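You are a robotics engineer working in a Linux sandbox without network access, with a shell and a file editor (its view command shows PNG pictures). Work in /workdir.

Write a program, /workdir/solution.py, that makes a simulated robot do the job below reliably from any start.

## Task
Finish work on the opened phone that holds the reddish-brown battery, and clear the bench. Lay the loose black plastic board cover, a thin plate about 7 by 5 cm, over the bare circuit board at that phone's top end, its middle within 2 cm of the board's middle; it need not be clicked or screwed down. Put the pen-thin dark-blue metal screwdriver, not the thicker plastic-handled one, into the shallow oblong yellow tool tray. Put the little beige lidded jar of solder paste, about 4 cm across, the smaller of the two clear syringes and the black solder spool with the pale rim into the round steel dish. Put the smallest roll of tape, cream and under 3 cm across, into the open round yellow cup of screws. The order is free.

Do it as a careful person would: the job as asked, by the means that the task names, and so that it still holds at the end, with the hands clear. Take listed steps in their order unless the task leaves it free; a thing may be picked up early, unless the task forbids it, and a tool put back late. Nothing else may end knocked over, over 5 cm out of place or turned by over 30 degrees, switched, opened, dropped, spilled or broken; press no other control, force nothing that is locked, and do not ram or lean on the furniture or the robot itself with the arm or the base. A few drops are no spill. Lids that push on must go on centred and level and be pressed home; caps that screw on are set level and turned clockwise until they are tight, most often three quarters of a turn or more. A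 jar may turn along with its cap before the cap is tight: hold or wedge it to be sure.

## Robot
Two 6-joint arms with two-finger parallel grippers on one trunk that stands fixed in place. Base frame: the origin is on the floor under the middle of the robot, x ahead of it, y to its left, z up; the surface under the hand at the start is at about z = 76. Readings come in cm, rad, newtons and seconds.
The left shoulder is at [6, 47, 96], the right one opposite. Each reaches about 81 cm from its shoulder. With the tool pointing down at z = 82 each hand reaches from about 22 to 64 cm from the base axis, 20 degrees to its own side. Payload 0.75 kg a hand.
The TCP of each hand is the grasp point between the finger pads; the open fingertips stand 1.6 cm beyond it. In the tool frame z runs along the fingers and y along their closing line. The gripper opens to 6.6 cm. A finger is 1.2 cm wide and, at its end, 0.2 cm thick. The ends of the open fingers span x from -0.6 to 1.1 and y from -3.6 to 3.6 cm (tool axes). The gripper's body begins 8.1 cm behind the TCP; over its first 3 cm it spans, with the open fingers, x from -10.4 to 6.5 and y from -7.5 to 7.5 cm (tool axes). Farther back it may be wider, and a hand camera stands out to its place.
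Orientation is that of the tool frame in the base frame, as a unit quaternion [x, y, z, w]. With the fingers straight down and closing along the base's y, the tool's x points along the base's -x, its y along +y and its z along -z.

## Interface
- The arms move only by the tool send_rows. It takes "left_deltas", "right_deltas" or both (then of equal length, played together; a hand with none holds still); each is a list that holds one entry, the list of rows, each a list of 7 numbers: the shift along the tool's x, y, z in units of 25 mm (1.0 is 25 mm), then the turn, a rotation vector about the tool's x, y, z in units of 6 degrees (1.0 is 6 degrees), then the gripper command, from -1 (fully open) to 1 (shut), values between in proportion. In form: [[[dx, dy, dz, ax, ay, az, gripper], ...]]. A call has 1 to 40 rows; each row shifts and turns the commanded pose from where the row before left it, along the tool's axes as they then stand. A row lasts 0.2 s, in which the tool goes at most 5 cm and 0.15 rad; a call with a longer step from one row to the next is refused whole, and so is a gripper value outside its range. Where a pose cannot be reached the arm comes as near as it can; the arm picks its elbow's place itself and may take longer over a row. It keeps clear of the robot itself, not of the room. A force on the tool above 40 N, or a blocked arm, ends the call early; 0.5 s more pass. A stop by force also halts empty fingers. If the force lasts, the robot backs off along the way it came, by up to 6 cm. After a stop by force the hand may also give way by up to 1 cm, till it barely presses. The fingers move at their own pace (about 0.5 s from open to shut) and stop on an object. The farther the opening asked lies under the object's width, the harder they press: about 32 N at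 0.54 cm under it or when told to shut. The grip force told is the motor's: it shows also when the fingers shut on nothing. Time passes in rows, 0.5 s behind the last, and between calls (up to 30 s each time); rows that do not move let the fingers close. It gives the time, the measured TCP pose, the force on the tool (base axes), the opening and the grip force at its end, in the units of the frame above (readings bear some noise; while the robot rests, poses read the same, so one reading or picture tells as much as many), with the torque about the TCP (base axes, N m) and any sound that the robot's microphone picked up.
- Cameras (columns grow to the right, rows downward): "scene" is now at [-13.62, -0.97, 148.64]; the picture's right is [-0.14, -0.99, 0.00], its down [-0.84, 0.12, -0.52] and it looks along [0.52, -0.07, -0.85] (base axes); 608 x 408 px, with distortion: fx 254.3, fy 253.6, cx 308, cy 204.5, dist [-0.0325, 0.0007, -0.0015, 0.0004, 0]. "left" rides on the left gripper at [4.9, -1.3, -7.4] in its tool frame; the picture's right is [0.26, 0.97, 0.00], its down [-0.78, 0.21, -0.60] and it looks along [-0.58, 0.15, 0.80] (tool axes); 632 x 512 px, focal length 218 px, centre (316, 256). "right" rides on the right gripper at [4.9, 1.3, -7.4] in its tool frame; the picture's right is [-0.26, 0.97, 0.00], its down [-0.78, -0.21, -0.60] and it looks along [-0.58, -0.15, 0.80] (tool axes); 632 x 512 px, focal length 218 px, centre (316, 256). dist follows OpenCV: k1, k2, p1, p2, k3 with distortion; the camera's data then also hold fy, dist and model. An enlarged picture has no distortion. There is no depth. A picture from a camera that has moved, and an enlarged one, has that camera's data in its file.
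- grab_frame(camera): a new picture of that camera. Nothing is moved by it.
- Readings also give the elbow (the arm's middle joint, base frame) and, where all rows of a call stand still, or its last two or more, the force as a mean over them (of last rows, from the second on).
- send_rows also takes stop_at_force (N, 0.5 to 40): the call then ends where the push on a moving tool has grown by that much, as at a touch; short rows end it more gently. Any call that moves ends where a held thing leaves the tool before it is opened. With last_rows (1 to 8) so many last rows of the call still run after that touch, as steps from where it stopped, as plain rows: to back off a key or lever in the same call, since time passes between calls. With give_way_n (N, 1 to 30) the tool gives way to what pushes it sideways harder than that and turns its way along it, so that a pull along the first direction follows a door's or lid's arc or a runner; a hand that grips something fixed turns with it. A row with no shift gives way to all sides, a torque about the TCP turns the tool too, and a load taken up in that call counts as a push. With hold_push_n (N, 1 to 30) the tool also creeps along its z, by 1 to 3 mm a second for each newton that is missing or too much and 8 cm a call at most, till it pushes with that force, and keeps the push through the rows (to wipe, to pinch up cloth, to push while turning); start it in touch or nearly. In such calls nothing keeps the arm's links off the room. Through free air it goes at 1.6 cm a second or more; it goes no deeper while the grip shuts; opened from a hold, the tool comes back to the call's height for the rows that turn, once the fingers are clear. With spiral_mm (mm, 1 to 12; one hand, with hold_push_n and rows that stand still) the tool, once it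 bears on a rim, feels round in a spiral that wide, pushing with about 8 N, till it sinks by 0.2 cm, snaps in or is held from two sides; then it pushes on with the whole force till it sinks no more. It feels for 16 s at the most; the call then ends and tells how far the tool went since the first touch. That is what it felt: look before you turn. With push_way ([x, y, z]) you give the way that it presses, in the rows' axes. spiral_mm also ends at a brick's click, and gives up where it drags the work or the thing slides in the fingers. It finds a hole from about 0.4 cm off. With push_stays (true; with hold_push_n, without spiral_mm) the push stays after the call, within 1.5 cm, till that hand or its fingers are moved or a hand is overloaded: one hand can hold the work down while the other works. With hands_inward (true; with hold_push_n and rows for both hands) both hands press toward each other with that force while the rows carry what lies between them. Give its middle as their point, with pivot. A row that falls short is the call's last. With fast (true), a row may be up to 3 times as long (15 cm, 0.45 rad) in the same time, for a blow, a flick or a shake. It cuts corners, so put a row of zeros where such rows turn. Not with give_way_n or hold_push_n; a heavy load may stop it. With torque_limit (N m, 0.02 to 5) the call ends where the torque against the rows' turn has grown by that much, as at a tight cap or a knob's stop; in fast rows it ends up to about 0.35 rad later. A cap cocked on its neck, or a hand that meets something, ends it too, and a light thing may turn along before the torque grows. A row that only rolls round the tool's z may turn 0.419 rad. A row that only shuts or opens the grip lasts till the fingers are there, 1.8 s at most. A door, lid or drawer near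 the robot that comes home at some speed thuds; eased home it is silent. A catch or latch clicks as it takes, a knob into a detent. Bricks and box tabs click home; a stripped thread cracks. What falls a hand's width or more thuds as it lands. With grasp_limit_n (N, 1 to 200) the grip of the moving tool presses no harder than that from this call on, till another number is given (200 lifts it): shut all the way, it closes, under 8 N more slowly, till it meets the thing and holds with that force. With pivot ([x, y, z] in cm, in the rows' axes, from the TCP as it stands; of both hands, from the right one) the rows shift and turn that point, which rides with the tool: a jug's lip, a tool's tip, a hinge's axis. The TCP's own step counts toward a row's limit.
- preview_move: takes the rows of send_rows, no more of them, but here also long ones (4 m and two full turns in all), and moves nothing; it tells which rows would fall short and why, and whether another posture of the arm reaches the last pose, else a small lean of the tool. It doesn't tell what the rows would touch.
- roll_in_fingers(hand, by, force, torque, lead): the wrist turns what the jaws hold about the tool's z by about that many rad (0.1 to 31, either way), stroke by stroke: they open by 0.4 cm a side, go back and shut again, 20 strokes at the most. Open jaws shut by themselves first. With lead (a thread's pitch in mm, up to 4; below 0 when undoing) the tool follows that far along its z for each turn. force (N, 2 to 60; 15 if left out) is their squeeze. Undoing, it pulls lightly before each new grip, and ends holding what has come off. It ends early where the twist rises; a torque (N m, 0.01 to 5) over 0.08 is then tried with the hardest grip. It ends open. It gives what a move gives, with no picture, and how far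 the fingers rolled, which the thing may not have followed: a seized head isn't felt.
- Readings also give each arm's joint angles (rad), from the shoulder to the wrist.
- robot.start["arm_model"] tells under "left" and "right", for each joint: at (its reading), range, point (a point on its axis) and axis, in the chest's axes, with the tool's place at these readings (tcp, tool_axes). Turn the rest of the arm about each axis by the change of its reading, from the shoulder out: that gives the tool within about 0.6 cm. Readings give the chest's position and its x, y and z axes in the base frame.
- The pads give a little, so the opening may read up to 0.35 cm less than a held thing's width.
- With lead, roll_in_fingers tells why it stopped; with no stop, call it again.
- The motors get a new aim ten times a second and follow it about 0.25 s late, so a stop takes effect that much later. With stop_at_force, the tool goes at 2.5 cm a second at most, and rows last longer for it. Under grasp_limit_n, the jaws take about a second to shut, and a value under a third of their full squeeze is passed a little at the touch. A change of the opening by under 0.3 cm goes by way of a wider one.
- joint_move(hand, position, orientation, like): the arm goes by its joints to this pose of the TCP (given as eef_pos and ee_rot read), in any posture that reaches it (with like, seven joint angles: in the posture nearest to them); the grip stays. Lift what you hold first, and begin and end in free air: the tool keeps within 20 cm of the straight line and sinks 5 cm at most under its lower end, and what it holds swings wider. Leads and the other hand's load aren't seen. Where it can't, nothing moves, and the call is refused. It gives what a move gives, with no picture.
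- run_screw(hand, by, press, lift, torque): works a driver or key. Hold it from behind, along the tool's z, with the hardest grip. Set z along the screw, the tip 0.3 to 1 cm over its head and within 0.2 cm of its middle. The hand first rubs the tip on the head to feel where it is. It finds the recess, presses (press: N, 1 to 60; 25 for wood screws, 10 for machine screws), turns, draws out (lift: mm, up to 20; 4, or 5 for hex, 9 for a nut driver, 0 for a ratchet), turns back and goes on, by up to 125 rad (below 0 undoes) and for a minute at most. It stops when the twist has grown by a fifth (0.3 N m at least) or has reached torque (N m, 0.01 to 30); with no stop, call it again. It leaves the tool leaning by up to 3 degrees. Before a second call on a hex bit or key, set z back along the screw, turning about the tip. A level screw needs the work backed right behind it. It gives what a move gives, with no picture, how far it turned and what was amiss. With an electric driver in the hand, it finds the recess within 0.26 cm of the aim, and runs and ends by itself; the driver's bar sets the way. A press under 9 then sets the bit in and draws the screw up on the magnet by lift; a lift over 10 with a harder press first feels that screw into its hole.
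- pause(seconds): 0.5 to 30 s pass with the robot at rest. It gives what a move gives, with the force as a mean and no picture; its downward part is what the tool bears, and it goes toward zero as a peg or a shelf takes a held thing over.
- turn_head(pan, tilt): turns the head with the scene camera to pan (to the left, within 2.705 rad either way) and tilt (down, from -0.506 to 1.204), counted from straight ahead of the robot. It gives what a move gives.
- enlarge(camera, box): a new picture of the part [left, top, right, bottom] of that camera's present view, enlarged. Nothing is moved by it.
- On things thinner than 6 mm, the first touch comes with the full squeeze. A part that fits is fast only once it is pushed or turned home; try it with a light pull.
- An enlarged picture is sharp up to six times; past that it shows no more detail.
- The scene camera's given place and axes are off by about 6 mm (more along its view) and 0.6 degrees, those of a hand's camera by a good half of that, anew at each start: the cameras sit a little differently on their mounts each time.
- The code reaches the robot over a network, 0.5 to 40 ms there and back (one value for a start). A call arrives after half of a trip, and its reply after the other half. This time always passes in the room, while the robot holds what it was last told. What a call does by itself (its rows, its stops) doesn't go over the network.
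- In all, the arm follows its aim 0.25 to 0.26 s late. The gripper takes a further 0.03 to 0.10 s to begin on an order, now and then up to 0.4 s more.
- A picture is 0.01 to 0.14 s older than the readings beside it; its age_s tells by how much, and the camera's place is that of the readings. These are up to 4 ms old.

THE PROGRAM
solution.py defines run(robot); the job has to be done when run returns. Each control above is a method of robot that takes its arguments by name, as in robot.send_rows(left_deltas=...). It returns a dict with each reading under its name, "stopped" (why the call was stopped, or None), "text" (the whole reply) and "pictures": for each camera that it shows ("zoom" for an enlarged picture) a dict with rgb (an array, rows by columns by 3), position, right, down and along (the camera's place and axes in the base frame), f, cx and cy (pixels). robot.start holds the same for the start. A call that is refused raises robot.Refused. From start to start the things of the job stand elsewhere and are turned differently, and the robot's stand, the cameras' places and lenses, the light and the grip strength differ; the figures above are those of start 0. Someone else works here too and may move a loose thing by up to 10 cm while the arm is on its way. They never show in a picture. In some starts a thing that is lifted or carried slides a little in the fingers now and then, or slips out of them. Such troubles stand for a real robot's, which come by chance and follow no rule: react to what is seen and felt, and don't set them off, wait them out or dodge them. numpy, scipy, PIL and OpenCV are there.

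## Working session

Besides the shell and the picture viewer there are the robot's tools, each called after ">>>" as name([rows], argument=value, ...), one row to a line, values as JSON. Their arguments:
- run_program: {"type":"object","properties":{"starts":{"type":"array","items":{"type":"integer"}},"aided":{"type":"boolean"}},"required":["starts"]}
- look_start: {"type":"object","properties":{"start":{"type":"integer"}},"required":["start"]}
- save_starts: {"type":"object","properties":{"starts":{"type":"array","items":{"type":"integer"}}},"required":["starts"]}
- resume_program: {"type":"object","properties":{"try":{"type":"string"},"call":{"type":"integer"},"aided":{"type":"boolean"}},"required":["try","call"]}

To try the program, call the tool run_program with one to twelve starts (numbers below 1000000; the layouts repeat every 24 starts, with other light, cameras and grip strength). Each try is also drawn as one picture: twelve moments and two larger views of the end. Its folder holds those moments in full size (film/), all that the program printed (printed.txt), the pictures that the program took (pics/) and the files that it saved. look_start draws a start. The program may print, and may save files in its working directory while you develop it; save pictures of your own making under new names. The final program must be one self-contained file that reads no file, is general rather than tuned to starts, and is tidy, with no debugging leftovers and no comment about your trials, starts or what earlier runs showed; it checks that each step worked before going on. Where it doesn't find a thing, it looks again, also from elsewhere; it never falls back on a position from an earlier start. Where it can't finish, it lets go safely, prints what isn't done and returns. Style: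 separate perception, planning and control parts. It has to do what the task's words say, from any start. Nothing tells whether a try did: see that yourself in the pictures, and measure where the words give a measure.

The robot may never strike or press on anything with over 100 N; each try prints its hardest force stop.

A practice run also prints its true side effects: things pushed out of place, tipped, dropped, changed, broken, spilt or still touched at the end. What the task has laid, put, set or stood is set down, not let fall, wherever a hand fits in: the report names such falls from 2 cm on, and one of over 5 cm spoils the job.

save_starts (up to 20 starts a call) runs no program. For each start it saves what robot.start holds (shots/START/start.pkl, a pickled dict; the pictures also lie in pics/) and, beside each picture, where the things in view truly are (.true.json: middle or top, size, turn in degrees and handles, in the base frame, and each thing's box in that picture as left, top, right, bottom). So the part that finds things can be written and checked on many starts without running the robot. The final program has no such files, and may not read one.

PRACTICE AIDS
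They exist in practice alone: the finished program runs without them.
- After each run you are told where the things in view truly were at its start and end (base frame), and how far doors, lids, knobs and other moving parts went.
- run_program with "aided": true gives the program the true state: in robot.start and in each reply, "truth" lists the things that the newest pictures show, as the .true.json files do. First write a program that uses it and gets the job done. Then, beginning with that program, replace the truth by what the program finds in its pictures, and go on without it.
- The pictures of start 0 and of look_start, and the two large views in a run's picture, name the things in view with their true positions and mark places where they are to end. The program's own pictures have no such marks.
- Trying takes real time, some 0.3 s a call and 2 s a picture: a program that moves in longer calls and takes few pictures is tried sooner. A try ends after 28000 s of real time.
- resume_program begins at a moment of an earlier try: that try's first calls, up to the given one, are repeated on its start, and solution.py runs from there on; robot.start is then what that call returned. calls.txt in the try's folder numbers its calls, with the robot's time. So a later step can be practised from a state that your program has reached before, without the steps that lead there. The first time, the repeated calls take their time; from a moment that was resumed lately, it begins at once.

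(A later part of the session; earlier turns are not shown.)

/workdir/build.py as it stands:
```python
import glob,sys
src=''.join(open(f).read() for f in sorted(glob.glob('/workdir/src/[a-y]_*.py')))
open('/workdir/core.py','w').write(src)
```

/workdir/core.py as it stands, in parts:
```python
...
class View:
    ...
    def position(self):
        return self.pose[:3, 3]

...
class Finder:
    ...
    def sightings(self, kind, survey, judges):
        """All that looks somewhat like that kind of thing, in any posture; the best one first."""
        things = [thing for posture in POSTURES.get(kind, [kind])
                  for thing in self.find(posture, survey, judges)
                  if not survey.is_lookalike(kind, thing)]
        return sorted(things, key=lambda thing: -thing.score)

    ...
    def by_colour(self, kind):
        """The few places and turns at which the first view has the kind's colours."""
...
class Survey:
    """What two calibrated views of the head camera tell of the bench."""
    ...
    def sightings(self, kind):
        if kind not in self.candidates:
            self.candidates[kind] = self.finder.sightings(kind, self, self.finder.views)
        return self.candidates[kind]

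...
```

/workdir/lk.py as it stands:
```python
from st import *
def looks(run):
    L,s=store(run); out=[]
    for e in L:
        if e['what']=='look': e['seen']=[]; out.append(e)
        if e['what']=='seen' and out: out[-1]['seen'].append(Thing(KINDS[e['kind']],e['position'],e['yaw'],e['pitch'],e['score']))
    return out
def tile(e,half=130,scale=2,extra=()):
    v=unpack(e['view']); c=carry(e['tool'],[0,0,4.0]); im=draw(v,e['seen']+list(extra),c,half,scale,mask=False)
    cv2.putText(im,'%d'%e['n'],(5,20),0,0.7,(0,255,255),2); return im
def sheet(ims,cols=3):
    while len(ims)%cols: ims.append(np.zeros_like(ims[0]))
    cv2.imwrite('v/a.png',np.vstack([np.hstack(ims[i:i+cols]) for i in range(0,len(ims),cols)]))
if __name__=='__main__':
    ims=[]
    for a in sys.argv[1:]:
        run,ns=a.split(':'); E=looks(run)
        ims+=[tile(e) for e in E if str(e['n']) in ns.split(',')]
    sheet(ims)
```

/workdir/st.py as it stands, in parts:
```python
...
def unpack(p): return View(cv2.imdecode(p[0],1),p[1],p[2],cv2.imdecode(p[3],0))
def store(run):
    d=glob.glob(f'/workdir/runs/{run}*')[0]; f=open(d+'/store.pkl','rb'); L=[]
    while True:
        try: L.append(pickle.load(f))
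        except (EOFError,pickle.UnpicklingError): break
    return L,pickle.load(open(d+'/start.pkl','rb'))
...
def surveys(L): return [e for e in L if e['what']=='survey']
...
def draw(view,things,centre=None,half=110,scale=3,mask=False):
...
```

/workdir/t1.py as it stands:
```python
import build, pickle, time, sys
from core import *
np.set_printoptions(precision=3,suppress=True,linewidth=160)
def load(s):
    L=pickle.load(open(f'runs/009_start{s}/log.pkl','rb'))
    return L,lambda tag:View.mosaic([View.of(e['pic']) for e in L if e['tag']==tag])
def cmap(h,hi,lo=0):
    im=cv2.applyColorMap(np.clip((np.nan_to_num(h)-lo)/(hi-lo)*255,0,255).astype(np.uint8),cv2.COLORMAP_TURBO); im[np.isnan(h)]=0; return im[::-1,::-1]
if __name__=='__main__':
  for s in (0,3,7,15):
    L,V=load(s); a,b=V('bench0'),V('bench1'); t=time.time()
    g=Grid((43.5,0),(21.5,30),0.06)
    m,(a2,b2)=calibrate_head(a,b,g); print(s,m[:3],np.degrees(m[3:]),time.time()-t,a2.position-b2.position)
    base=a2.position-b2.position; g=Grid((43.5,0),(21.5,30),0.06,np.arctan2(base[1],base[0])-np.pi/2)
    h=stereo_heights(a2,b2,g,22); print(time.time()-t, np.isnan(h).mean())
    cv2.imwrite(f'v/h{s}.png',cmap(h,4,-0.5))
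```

>>> run_program(starts=[91,92,94,95,97,98], aided=true)

```text
start 91: the program ran to its end; ended at 478 s after 265 calls; force stops 0; side effects: sim tray tipped; eject pin was pushed out of place; sim tray was pushed out of place; picture: runs/029_start91/film.png
truly, at the start (base frame, cm): board cover middle [30.0, 4.0, 76.1], turned -90.0 degrees; opened phone middle [38.8, 10.8, 76.4], turned -125.0 degrees; solder paste jar middle [26.5, 12.0, 77.4], turned -90.0 degrees; steel dish middle [27.4, -5.6, 77.8], turned -180.0 degrees; precision screwdriver middle [40.2, 0.4, 76.5], turned 68.0 degrees; tool tray middle [41.8, -8.6, 76.7], turned -90.0 degrees; small syringe middle [50.8, 0.3, 77.5], turned -88.0 degrees; solder spool middle [54.6, 0.9, 77.5], turned -90.0 degrees; small tape roll middle [36.4, 0.3, 76.5], turned -89.0 degrees; screw cup middle [41.2, 23.7, 77.7], turned -90.0 degrees; earbud middle [37.0, 29.8, 104.9], turned -92.0 degrees; neckband pod middle [33.1, 31.0, 102.9], turned 138.0 degrees; charging cable middle [40.8, 34.0, 104.4]; neckband pod middle [36.8, 30.0, 117.2], turned -180.0 degrees; lid middle [26.5, 12.0, 78.5], turned -90.0 degrees; phone plug middle [45.5, 31.3, 91.8], turned 116.0 degrees
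truly, at the end (base frame, cm): board cover middle [30.0, 4.0, 76.1], turned -90.0 degrees; opened phone middle [38.5, 9.9, 76.4], turned -125.0 degrees; solder paste jar middle [26.5, 12.0, 77.4], turned -90.0 degrees; steel dish middle [27.4, -5.6, 77.8], turned -180.0 degrees; precision screwdriver middle [41.7, -8.6, 77.2], turned 126.0 degrees; tool tray middle [41.8, -8.6, 76.7], turned -90.0 degrees; small syringe middle [50.8, 0.3, 77.5], turned -88.0 degrees; solder spool middle [54.6, 0.9, 77.5], turned -90.0 degrees; small tape roll middle [43.5, 25.1, 76.9], turned 86.0 degrees; screw cup middle [42.8, 25.3, 77.7], turned -131.0 degrees; neckband pod middle [33.1, 31.0, 102.9], turned 138.0 degrees; earbud middle [37.0, 29.8, 104.9], turned -92.0 degrees; earbud wire middle [36.9, 30.0, 110.2]; neckband earphones middle [34.2, 30.7, 118.6]; lid middle [26.5, 12.0, 78.5], turned -90.0 degrees; iron cord middle [26.2, -21.4, 75.6]
truly, parts that move: syringe plunger slides from 0 (shut) to 25 (open) mm: -0 at the start, -0 to -0 on the way, -0 at the end; right bench drawer slides from 0 (shut) to 277 (open) mm: 0 at the start, 0 to 0 on the way, 0 at the end; phone power key slides from 0 (shut) to 1 (open) mm: -0 at the start, -0 to -0 on the way, -0 at the end
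All six things are in their places.
[1, 6]

start 92: the program ran to its end; ended at 246 s after 142 calls; force stops 0; side effects: none; picture: runs/029_start92/film.png
truly, at the start (base frame, cm): board cover middle [30.0, 4.0, 76.1], turned -90.0 degrees; opened phone middle [38.8, 10.8, 76.4], turned -125.0 degrees; solder paste jar middle [26.5, 12.0, 77.4], turned -90.0 degrees; steel dish middle [27.4, -6.9, 77.8], turned -96.0 degrees; precision screwdriver middle [40.2, 0.4, 76.5], turned 68.0 degrees; tool tray middle [41.8, -8.6, 76.7], turned -90.0 degrees; small syringe middle [50.8, 0.3, 77.5], turned -88.0 degrees; solder spool middle [54.6, 0.9, 77.5], turned -90.0 degrees; small tape roll middle [36.4, 0.3, 76.5], turned -89.0 degrees; screw cup middle [41.2, 23.7, 77.7], turned -90.0 degrees; earbud middle [37.0, 29.8, 104.9], turned -92.0 degrees; neckband pod middle [33.1, 31.0, 102.9], turned 138.0 degrees; lid middle [39.2, -15.7, 80.5], turned 75.0 degrees; flux tub middle [39.2, -15.7, 79.4], turned 75.0 degrees; charging cable middle [40.8, 34.0, 104.4]; neckband pod middle [36.8, 30.0, 117.2], turned -180.0 degrees
truly, at the end (base frame, cm): board cover middle [30.0, 4.0, 76.1], turned -90.0 degrees; opened phone middle [39.0, 11.0, 76.4], turned -124.0 degrees; solder paste jar middle [26.5, 12.0, 77.4], turned -90.0 degrees; steel dish middle [27.4, -6.9, 77.8], turned -96.0 degrees; precision screwdriver middle [41.6, -8.8, 77.2], turned 127.0 degrees; tool tray middle [41.8, -8.6, 76.7], turned -90.0 degrees; small syringe middle [50.8, 0.3, 77.5], turned -88.0 degrees; solder spool middle [54.6, 0.9, 77.5], turned -90.0 degrees; small tape roll middle [41.4, 22.5, 77.8], turned -2.0 degrees; screw cup middle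 [41.2, 23.7, 77.7], turned -90.0 degrees; iron cord middle [26.2, -21.4, 75.6]; lid middle [26.5, 12.0, 78.5], turned -90.0 degrees; soldering iron middle [31.2, -38.4, 78.6], turned -110.0 degrees; charging cable middle [40.8, 34.0, 104.4]; phone plug middle [31.2, 29.6, 76.3], turned 2.0 degrees; display glass middle [32.7, -21.9, 76.1], turned -80.0 degrees
truly, parts that move: heat dial turns from -110 (shut) to 110 (open) degrees: -110 at the start, -110 to -110 on the way, -110 at the end; syringe plunger slides from 0 (shut) to 25 (open) mm: -0 at the start, -0 to -0 on the way, -0 at the end; right bench drawer slides from 0 (shut) to 277 (open) mm: 0 at the start, 0 to 0 on the way, 0 at the end; phone power key slides from 0 (shut) to 1 (open) mm: -0 at the start, -0 to -0 on the way, -0 at the end
All six things are in their places.
[1, 2]

start 94: the program ran to its end; ended at 484 s after 288 calls; force stops 0; side effects: none; picture: runs/029_start94/film.png
truly, at the start (base frame, cm): board cover middle [30.0, 4.0, 76.1], turned -90.0 degrees; opened phone middle [38.8, 10.8, 76.4], turned -125.0 degrees; solder paste jar middle [26.5, 12.0, 77.4], turned -90.0 degrees; steel dish middle [27.9, -5.8, 77.8], turned 95.0 degrees; precision screwdriver middle [40.2, 0.4, 76.5], turned 68.0 degrees; tool tray middle [41.8, -8.6, 76.7], turned -90.0 degrees; small syringe middle [50.8, 0.3, 77.5], turned -88.0 degrees; solder spool middle [54.6, 0.9, 77.5], turned -90.0 degrees; small tape roll middle [36.4, 0.3, 76.5], turned -89.0 degrees; screw cup middle [41.2, 23.7, 77.7], turned -90.0 degrees; neckband pod middle [33.1, 31.0, 102.9], turned 138.0 degrees; earbud middle [37.0, 29.8, 104.9], turned -92.0 degrees; lid middle [39.2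, -15.7, 80.5], turned 75.0 degrees; charging cable middle [40.8, 34.0, 104.4]; neckband earphones middle [34.2, 30.7, 118.6]; flux tub middle [39.2, -15.7, 79.4], turned 75.0 degrees
truly, at the end (base frame, cm): board cover middle [30.0, 4.0, 76.1], turned -90.0 degrees; opened phone middle [38.8, 10.8, 76.4], turned -125.0 degrees; solder paste jar middle [26.5, 12.0, 77.4], turned -90.0 degrees; steel dish middle [27.9, -5.8, 77.8], turned 95.0 degrees; precision screwdriver middle [41.6, -8.7, 77.2], turned 126.0 degrees; tool tray middle [41.8, -8.6, 76.7], turned -90.0 degrees; small syringe middle [50.8, 0.3, 77.5], turned -88.0 degrees; solder spool middle [54.6, 0.9, 77.5], turned -90.0 degrees; small tape roll middle [40.5, 19.0, 77.4], turned 45.0 degrees; screw cup middle [41.2, 23.7, 77.7], turned -90.0 degrees; iron cord middle [26.2, -21.4, 75.6]; lid middle [26.5, 12.0, 78.5], turned -90.0 degrees; soldering iron middle [31.2, -38.4, 78.6], turned -110.0 degrees; charging cable middle [40.8, 34.0, 104.4]; phone plug middle [31.2, 29.6, 76.3], turned 2.0 degrees; display glass middle [32.7, -21.9, 76.1], turned -80.0 degrees
truly, parts that move: syringe plunger slides from 0 (shut) to 25 (open) mm: -0 at the start, -0 to -0 on the way, -0 at the end; right bench drawer slides from 0 (shut) to 277 (open) mm: 0 at the start, 0 to 0 on the way, 0 at the end; phone power key slides from 0 (shut) to 1 (open) mm: -0 at the start, -0 to -0 on the way, -0 at the end
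Not done: the small tape roll to the screw cup (the small tape roll is nowhere to be seen).
[1, 8]

start 95: the program ran to its end; ended at 243 s after 144 calls; force stops 0; side effects: none; picture: runs/029_start95/film.png
truly, at the start (base frame, cm): board cover middle [30.0, -1.0, 76.1], turned -90.0 degrees; opened phone middle [38.8, 5.8, 76.4], turned -125.0 degrees; solder paste jar middle [26.5, 7.0, 77.4], turned -90.0 degrees; steel dish middle [27.8, -13.5, 77.8], turned 8.0 degrees; precision screwdriver middle [40.2, -4.6, 76.5], turned 68.0 degrees; tool tray middle [41.8, -13.6, 76.7], turned -90.0 degrees; small syringe middle [50.8, -4.7, 77.5], turned -88.0 degrees; solder spool middle [54.6, -4.1, 77.5], turned -90.0 degrees; small tape roll middle [36.4, -4.7, 76.5], turned -89.0 degrees; screw cup middle [41.2, 18.7, 77.7], turned -90.0 degrees; earbud middle [37.0, 24.8, 104.9], turned -92.0 degrees; neckband pod middle [33.1, 26.0, 102.9], turned 138.0 degrees; charging cable middle [40.8, 29.0, 104.4]; phone plug middle [45.5, 26.3, 91.8], turned 116.0 degrees; neckband pod middle [36.8, 25.0, 117.2], turned -180.0 degrees; charging cable middle [47.1, 27.2, 107.0]
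truly, at the end (base frame, cm): board cover middle [30.0, -1.0, 76.1], turned -90.0 degrees; opened phone middle [39.0, 6.1, 76.4], turned -123.0 degrees; solder paste jar middle [26.5, 7.0, 77.4], turned -90.0 degrees; steel dish middle [27.8, -13.5, 77.8], turned 8.0 degrees; precision screwdriver middle [41.5, -13.8, 77.2], turned 127.0 degrees; tool tray middle [41.8, -13.6, 76.7], turned -90.0 degrees; small syringe middle [50.8, -4.7, 77.5], turned -88.0 degrees; solder spool middle [54.6, -4.1, 77.5], turned -90.0 degrees; small tape roll middle [41.2, 19.1, 77.0], turned -77.0 degrees; screw cup middle [41.2, 18.7, 77.7], turned -90.0 degrees; neckband pod middle [33.1, 26.0, 102.9], turned 138.0 degrees; earbud middle [37.0, 24.8, 104.9], turned -92.0 degrees; neckband earphones middle [34.2, 25.7, 118.6]; earbud wire middle [36.9, 25.0, 110.2]; iron cord middle [26.2, -26.4, 75.6]; charging cable middle [40.8, 29.0, 104.4]
truly, parts that move: syringe plunger slides from 0 (shut) to 25 (open) mm: -0 at the start, -0 to -0 on the way, -0 at the end; right bench drawer slides from 0 (shut) to 277 (open) mm: 0 at the start, 0 to 0 on the way, 0 at the end; phone power key slides from 0 (shut) to 1 (open) mm: -0 at the start, -0 to -0 on the way, -0 at the end
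All six things are in their places.
[1, 2]

start 97: the program ran to its end; ended at 241 s after 144 calls; force stops 0; side effects: none; picture: runs/029_start97/film.png
truly, at the start (base frame, cm): board cover middle [30.0, 4.0, 76.1], turned -90.0 degrees; opened phone middle [38.8, 10.8, 76.4], turned -125.0 degrees; solder paste jar middle [26.5, 12.0, 77.4], turned -90.0 degrees; steel dish middle [28.0, -8.9, 77.8], turned -173.0 degrees; precision screwdriver middle [40.2, 0.4, 76.5], turned 68.0 degrees; tool tray middle [41.8, -8.6, 76.7], turned -90.0 degrees; solder spool middle [54.6, 0.9, 77.5], turned -90.0 degrees; small tape roll middle [36.4, 0.3, 76.5], turned -89.0 degrees; screw cup middle [41.2, 23.7, 77.7], turned -90.0 degrees; neckband pod middle [33.1, 31.0, 102.9], turned 138.0 degrees; neckband earphones middle [34.2, 30.7, 118.6]; lid middle [39.2, -15.7, 80.5], turned 75.0 degrees; charging cable middle [40.8, 34.0, 104.4]; flux tub middle [39.2, -15.7, 79.4], turned 75.0 degrees; plastic clip middle [38.0, -11.2, 76.5], turned -10.0 degrees; charging cable middle [47.0, 31.3, 109.8]
truly, at the end (base frame, cm): board cover middle [30.0, 4.0, 76.1], turned -90.0 degrees; opened phone middle [38.7, 10.8, 76.4], turned -124.0 degrees; solder paste jar middle [26.5, 12.0, 77.4], turned -90.0 degrees; steel dish middle [28.0, -8.9, 77.8], turned -173.0 degrees; precision screwdriver middle [41.6, -8.7, 77.2], turned 127.0 degrees; tool tray middle [41.8, -8.6, 76.7], turned -90.0 degrees; solder spool middle [54.6, 0.9, 77.5], turned -90.0 degrees; small tape roll middle [41.0, 23.7, 77.0], turned -76.0 degrees; screw cup middle [41.2, 23.7, 77.7], turned -90.0 degrees; neckband pod middle [33.1, 31.0, 102.9], turned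 138.0 degrees; earbud middle [37.0, 29.8, 104.9], turned -92.0 degrees; earbud wire middle [36.9, 30.0, 110.2]; neckband earphones middle [34.2, 30.7, 118.6]; iron cord middle [26.2, -21.4, 75.6]; lid middle [26.5, 12.0, 78.5], turned -90.0 degrees; soldering iron middle [31.2, -38.4, 78.6], turned -110.0 degrees
truly, parts that move: syringe plunger slides from 0 (shut) to 25 (open) mm: -0 at the start, -0 to -0 on the way, -0 at the end; right bench drawer slides from 0 (shut) to 277 (open) mm: 0 at the start, 0 to 0 on the way, 0 at the end
All six things are in their places.
[1, 2]

start 98: the program ran to its end; ended at 373 s after 219 calls; force stops 0; side effects: none; picture: runs/029_start98/film.png
truly, at the start (base frame, cm): board cover middle [30.0, 4.0, 76.1], turned -90.0 degrees; opened phone middle [38.8, 10.8, 76.4], turned -125.0 degrees; solder paste jar middle [26.5, 12.0, 77.4], turned -90.0 degrees; steel dish middle [27.8, -5.7, 77.8], turned 94.0 degrees; precision screwdriver middle [40.2, 0.4, 76.5], turned 68.0 degrees; tool tray middle [41.8, -8.6, 76.7], turned -90.0 degrees; solder spool middle [54.6, 0.9, 77.5], turned -90.0 degrees; small tape roll middle [36.4, 0.4, 76.5], turned -89.0 degrees; screw cup middle [41.2, 23.7, 77.7], turned -90.0 degrees; earbud middle [37.0, 29.8, 104.9], turned -92.0 degrees; neckband pod middle [33.1, 31.1, 102.9], turned 138.0 degrees; earbud wire middle [36.9, 30.0, 110.2]; neckband earphones middle [34.2, 30.7, 118.6]; charging cable middle [40.8, 34.0, 104.4]; charging cable middle [47.0, 31.3, 109.8]; charging cable middle [47.1, 32.2, 107.0]
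truly, at the end (base frame, cm): board cover middle [30.0, 4.0, 76.1], turned -90.0 degrees; opened phone middle [38.9, 10.9, 76.5], turned -124.0 degrees; solder paste jar middle [26.5, 12.0, 77.4], turned -90.0 degrees; steel dish middle [27.8, -5.7, 77.8], turned 94.0 degrees; precision screwdriver middle [41.4, -8.9, 77.2], turned 127.0 degrees; tool tray middle [41.8, -8.6, 76.7], turned -90.0 degrees; small syringe middle [50.8, 0.3, 77.5], turned -88.0 degrees; solder spool middle [54.6, 0.9, 77.5], turned -90.0 degrees; small tape roll middle [41.5, 23.3, 76.9], turned -43.0 degrees; screw cup middle [41.2, 23.7, 77.7], turned -90.0 degrees; neckband pod middle [33.1, 31.1, 102.9], turned 138.0 degrees; earbud middle [37.0, 29.8, 104.9], turned -92.0 degrees; earbud wire middle [36.9, 30.0, 110.2]; neckband earphones middle [34.2, 30.7, 118.6]; iron cord middle [26.2, -21.3, 75.6]; lid middle [26.5, 12.0, 78.5], turned -90.0 degrees
truly, parts that move: heat dial turns from -110 (shut) to 110 (open) degrees: -110 at the start, -110 to -110 on the way, -110 at the end; syringe plunger slides from 0 (shut) to 25 (open) mm: -0 at the start, -0 to -0 on the way, -0 at the end; right bench drawer slides from 0 (shut) to 277 (open) mm: 0 at the start, 0 to 0 on the way, 0 at the end; phone power key slides from 0 (shut) to 1 (open) mm: -0 at the start, -0 to -0 on the way, -0 at the end
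All six things are in their places.
[1, 5]
```

```bash
cd /workdir; for s in 91 94 98; do echo == $s; awk '/FORCED/{p=1} p' runs/029_start$s/log.txt | grep "PLAN\|TROUBLE in attempt\|STOPPED\|found small tape\|confirm\|(0, 32" | grep -v "confirm screw cup" | sed 's/small tape roll/T/g; s/| from.*sc [0-9.]*//' | cut -c1-165 | head -24; done
```

```text
== 91
[95 165]   grip left (0, 32) -> 0.03 25.4 [39.99 17.8  83.67] tilt 36.5->32 xh -150.2 F [8.1, -13.4, -6.9]
[100 170] TROUBLE in attempt : forced slip
[113 182]   found T [40.48 16.03 76.55] yaw -4.1 pitch 24.5 sc 0.69 [0.69]
[113 182] PLAN T left costs 3.58 3.79 pick [40.26 15.47 78.53] tilt 27.1->30 xh 97.6 put [40.73 23.16 79.7 ] tilt 39.0->48 xh 48.0 [0.5  0.5  2.25] 8.7s
[116 212]   confirm T [40.46 16.03 76.55] yaw -4.1 pitch 24.5 sc 0.87  [(116, [40.3, 15.9, 77.2], -50.0, 34)] 0.0s
[118 214]   confirm T [40.47 15.96 76.55] yaw -4.1 pitch 24.5 sc 0.80  [(118, [40.3, 15.9, 77.2], -50.0, 34)] 0.0s
[122 219]   grip left (0, 32) -> 0.31 33.2 [40.56 15.2  78.87] tilt 27.6->27 xh 97.2 F [2.0, -2.0, 7.7]
[125 222] TROUBLE in attempt : the fingers got no good hold of the T
[138 232]   found T [40.08 16.14 76.  ] yaw 0.0 pitch 0.0 sc 0.84 [0.84]
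[138 232] PLAN T left costs 4.99 3.15 pick [40.84 15.22 77.72] tilt 27.0->84 xh 84.0 put [40.83 23.28 79.75] tilt 39.0->48 xh 48.0 [0.5  0.5  2.25] 6.3s
[141 256]   confirm T [40.13 16.14 76.  ] yaw 0.0 pitch 0.0 sc 0.86  [(141, [40.2, 16.1, 76.6], -26.0, 1)] 0.0s
[143 258]   confirm T [40.13 16.14 76.  ] yaw 0.0 pitch 0.0 sc 0.85  [(143, [40.2, 16.1, 76.6], -26.0, 1)] 0.0s
[148 264]   grip left (0, 32) -> 0.0 18.8 [41.04 14.75 77.84] tilt 26.6->82 xh 84.1 F [2.3, -5.0, 6.5]
[151 268] TROUBLE in attempt : the fingers got no good hold of the T
[164 278]   found T [41.5 19.5 76. ] yaw 0.0 pitch 0.0 sc 0.72 [0.72, 0.36]
[164 278] PLAN T left costs 7.39 2.97 pick [41.05 19.85 77.96] tilt 39.0->0 xh 180.0 put [40.98 23.61 80.16] tilt 45.0->24 xh -156.0 [0.5  0.   2.25] 6.7s
[167 308]   confirm T [41.52 19.5  76.  ] yaw 0.0 pitch 0.0 sc 0.77  [(167, [41.6, 19.4, 76.5], 27.0, 0)] 0.0s
[169 310]   confirm T [41.52 19.5  76.  ] yaw 0.0 pitch 0.0 sc 0.74  [(169, [41.6, 19.4, 76.5], 27.0, 0)] 0.0s
[173 320]   grip left (0, 32) -> 2.89 33.1 [41.17 19.1  78.46] tilt 39.8->-1 xh 179.4 F [-3.4, 0.8, 9.1]
[176 326]   grip left (0, 32) -> 0.31 33.2 [41.   23.5  83.57] tilt 45.5->22 xh -155.6 F [-3.1, 7.7, 4.5]
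[181 331] TROUBLE in attempt : the T slipped out of the fingers
[194 343]   found T [42.24 17.52 76.  ] yaw 0.0 pitch 0.0 sc 0.85 [0.85, 0.36, 0.31]
[194 343] PLAN T left costs 1.37 2.51 pick [42.43 16.98 77.96] tilt 39.0->72 xh -108.0 put [41.53 22.21 80.63] tilt 51.0->48 xh -132.0 [0.5 0.5 2.8] 6.2s
[197 375]   confirm T [42.31 17.51 76.  ] yaw 0.0 pitch 0.0 sc 0.85  [(197, [42.3, 17.5, 76.5], 20.0, 0)] 0.0s
== 94
[93 164]   grip left (0, 32) -> 0.0 26.2 [40.66 20.65 83.31] tilt 37.3->40 xh -141.8 F [8.4, -11.7, -6.5]
[98 169] TROUBLE in attempt : forced slip
[111 179]   found T NONE [0.41]
[135 210] PLAN T left costs 2.49 1.93 pick [39.81 17.31 78.06] tilt 36.7->89 xh 89.5 put [40.58 22.93 80.18] tilt 39.0->45 xh 45.8 [0.   0.   3.58] 13.1s
[138 238]   confirm None   0.0s
[140 240] TROUBLE in attempt : the T is no longer where it was
[153 249]   found T NONE [0.4]
[186 326] TROUBLE in attempt : the T is nowhere to be seen
[198 332]   found T NONE [0.4]
[231 407] TROUBLE in attempt : the T is nowhere to be seen
[243 414]   found T NONE [0.43]
[276 479] TROUBLE in attempt : the T is nowhere to be seen
[288 484]   found T NONE [0.4]
== 98
[94 161]   grip left (0, 32) -> 0.01 19.4 [39.93 19.24 84.08] tilt 42.3->26 xh -155.3 F [6.4, -10.2, -6.9]
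[99 166] TROUBLE in attempt : forced slip
[112 177]   found T NONE [0.41, 0.39]
[124 195] PLAN T left costs 4.27 3.07 pick [39.4  16.37 78.86] tilt 33.0->-5 xh 86.1 put [41.15 23.06 80.21] tilt 45.0->84 xh 84.0 [0.  0.5 2.8] 5.9s
[127 217]   confirm None   0.0s
[129 219] TROUBLE in attempt : the T is no longer where it was
[142 229]   found T NONE [0.41, 0.4]
[175 303] TROUBLE in attempt : the T is nowhere to be seen
[187 309]   found T [39.19 17.32 77.56] yaw 87.6 pitch -24.3 sc 0.55 [0.55, 0.4]
[187 309] PLAN T left costs 3.43 2.20 pick [39.29 16.75 78.56] tilt 22.4->43 xh 100.3 put [40.65 23.   80.18] tilt 39.0->45 xh 45.8 [0.   0.   3.58] 9.5s
[190 342]   confirm T [39.52 17.36 77.56] yaw 72.6 pitch -24.3 sc 0.55  [(190, [39.5, 17.2, 77.4], -25.0, 58)] 0.0s
[192 345]   confirm T [39.51 17.44 77.56] yaw 77.6 pitch -24.3 sc 0.53  [(192, [39.5, 17.2, 77.4], -25.0, 58)] 0.0s
[196 350]   grip left (0, 32) -> 2.59 23.7 [39.47 16.82 78.48] tilt 22.4->28 xh 85.4 F [1.8, -1.1, 5.7]
[201 359]   grip left (0, 32) -> 0.02 18.7 [40.34 20.92 83.83] tilt 32.5->44 xh 61.6 F [-1.2, 0.4, 3.6]
[206 364] TROUBLE in attempt : forced slip
[219 373]   found T [41.46 23.34 76.5 ] yaw 0.0 pitch 0.0 sc 0.83 [0.83, 0.25, 0.22]
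```

```bash
cd /workdir; cat > t59.py <<'E'
from st import *
from lk import sheet
ims=[]
for a in sys.argv[1:]:
    run,i=a.split(':'); L,s=store(run); S=surveys(L); first=Survey(*[unpack(v) for v in S[0]['views']]); e=S[int(i)-1]; sv=Survey(*[unpack(v) for v in e['views']],first)
    t=e['truth']['small tape roll']; c=np.array(t['centre']); X=sv.sightings(TAPE)
    print(a,c,t['yaw'],t['tilt'],[(x.kind is TAPE,x.position.round(2),round(np.degrees(x.yaw)),round(np.degrees(x.pitch)),round(float(x.score),2)) for x in X])
    print([(x.position[:2].round(1),round(np.degrees(x.yaw)),round(float(x.score),2)) for x in sv.finder.by_colour(TAPE_ON_EDGE)])
    ims+=[draw(unpack(v),X[:1],c,50,3) for v in e['views']]
sheet(ims,4)
E
python3 t59.py 029_start94:3 029_start98:3
```

```text
029_start94:3 [40.5 19.  77.4] 45.0 133 [(False, array([39.82, 18.24, 77.44]), 90, 11, 0.41)]
[(array([39.5, 18. ]), 60, 0.98), (array([36.2, 28.1]), 160, 0.95), (array([48.5,  4.9]), 70, 0.92), (array([47.2,  4.5]), 170, 0.91), (array([29.9, 28.7]), 160, 0.91)]
029_start98:3 [39.5 17.2 77.4] -25.0 58 [(False, array([38.76, 17.81, 77.33]), 105, 0, 0.41), (True, array([39.93, 17.53, 76.45]), -4, 19, 0.39)]
[(array([36.2, 28.2]), 160, 0.97), (array([38.7, 17.9]), 110, 0.97), (array([29.9, 28.7]), 160, 0.93), (array([48.6,  4.9]), 70, 0.92), (array([26.8, 12.1]), 50, 0.91)]
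```

View /workdir/v/a.png

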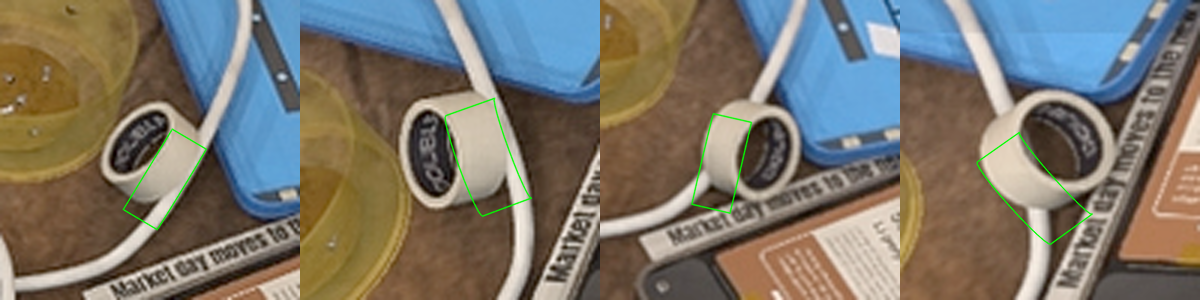

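```bash
cd /workdir && rm -f slip.txt only.txt && python3 build.py && wc -l core.py src/*.py && awk 'length>100' core.py | head && python3 -c "import core; print('ok')" && ls
```

```text
  2062 core.py
   125 src/a_head.py
   298 src/b_views.py
    77 src/c_edges.py
   155 src/d_kinds.py
   268 src/e_find.py
    99 src/f_hand.py
   172 src/g_model.py
   347 src/h_plan.py
   256 src/i_control.py
   265 src/j_job.py
  4124 total
ok
__pycache__
build.py
core.py
d10.py
dev.py
e1.py
e2.py
e3.py
e4.py
e5.py
e6.py
ed.py
fr.py
harness.py
lk.py
mkset.py
pics
plot.py
reg0.py
rp.py
runs
set.pkl
shots
solution.py
src
src_old3
src_old4
src_old5
st.py
start0
stub.py
t1.py
t10.py
t11.py
t12.py
t13.py
t14.py
t15.py
t16.py
t17.py
t18.py
t19.py
t2.py
t20.py
t21.py
t22.py
t23.py
t24.py
t25.py
t26.py
t27.py
t28.py
t29.py
t3.py
t30.py
t31.py
t32.py
t33.py
t34.py
t35.py
t36.py
t37.py
t38.py
t39.py
t4.py
t40.py
t41.py
t42.py
t43.py
t44.py
t45.py
t46.py
t47.py
t48.py
t49.py
t5.py
t50.py
t51.py
t52.py
t53.py
t54.py
t55.py
t56.py
t57.py
t58.py
t59.py
t6.py
t7.py
t8.py
t9.py
truth.py
v
```

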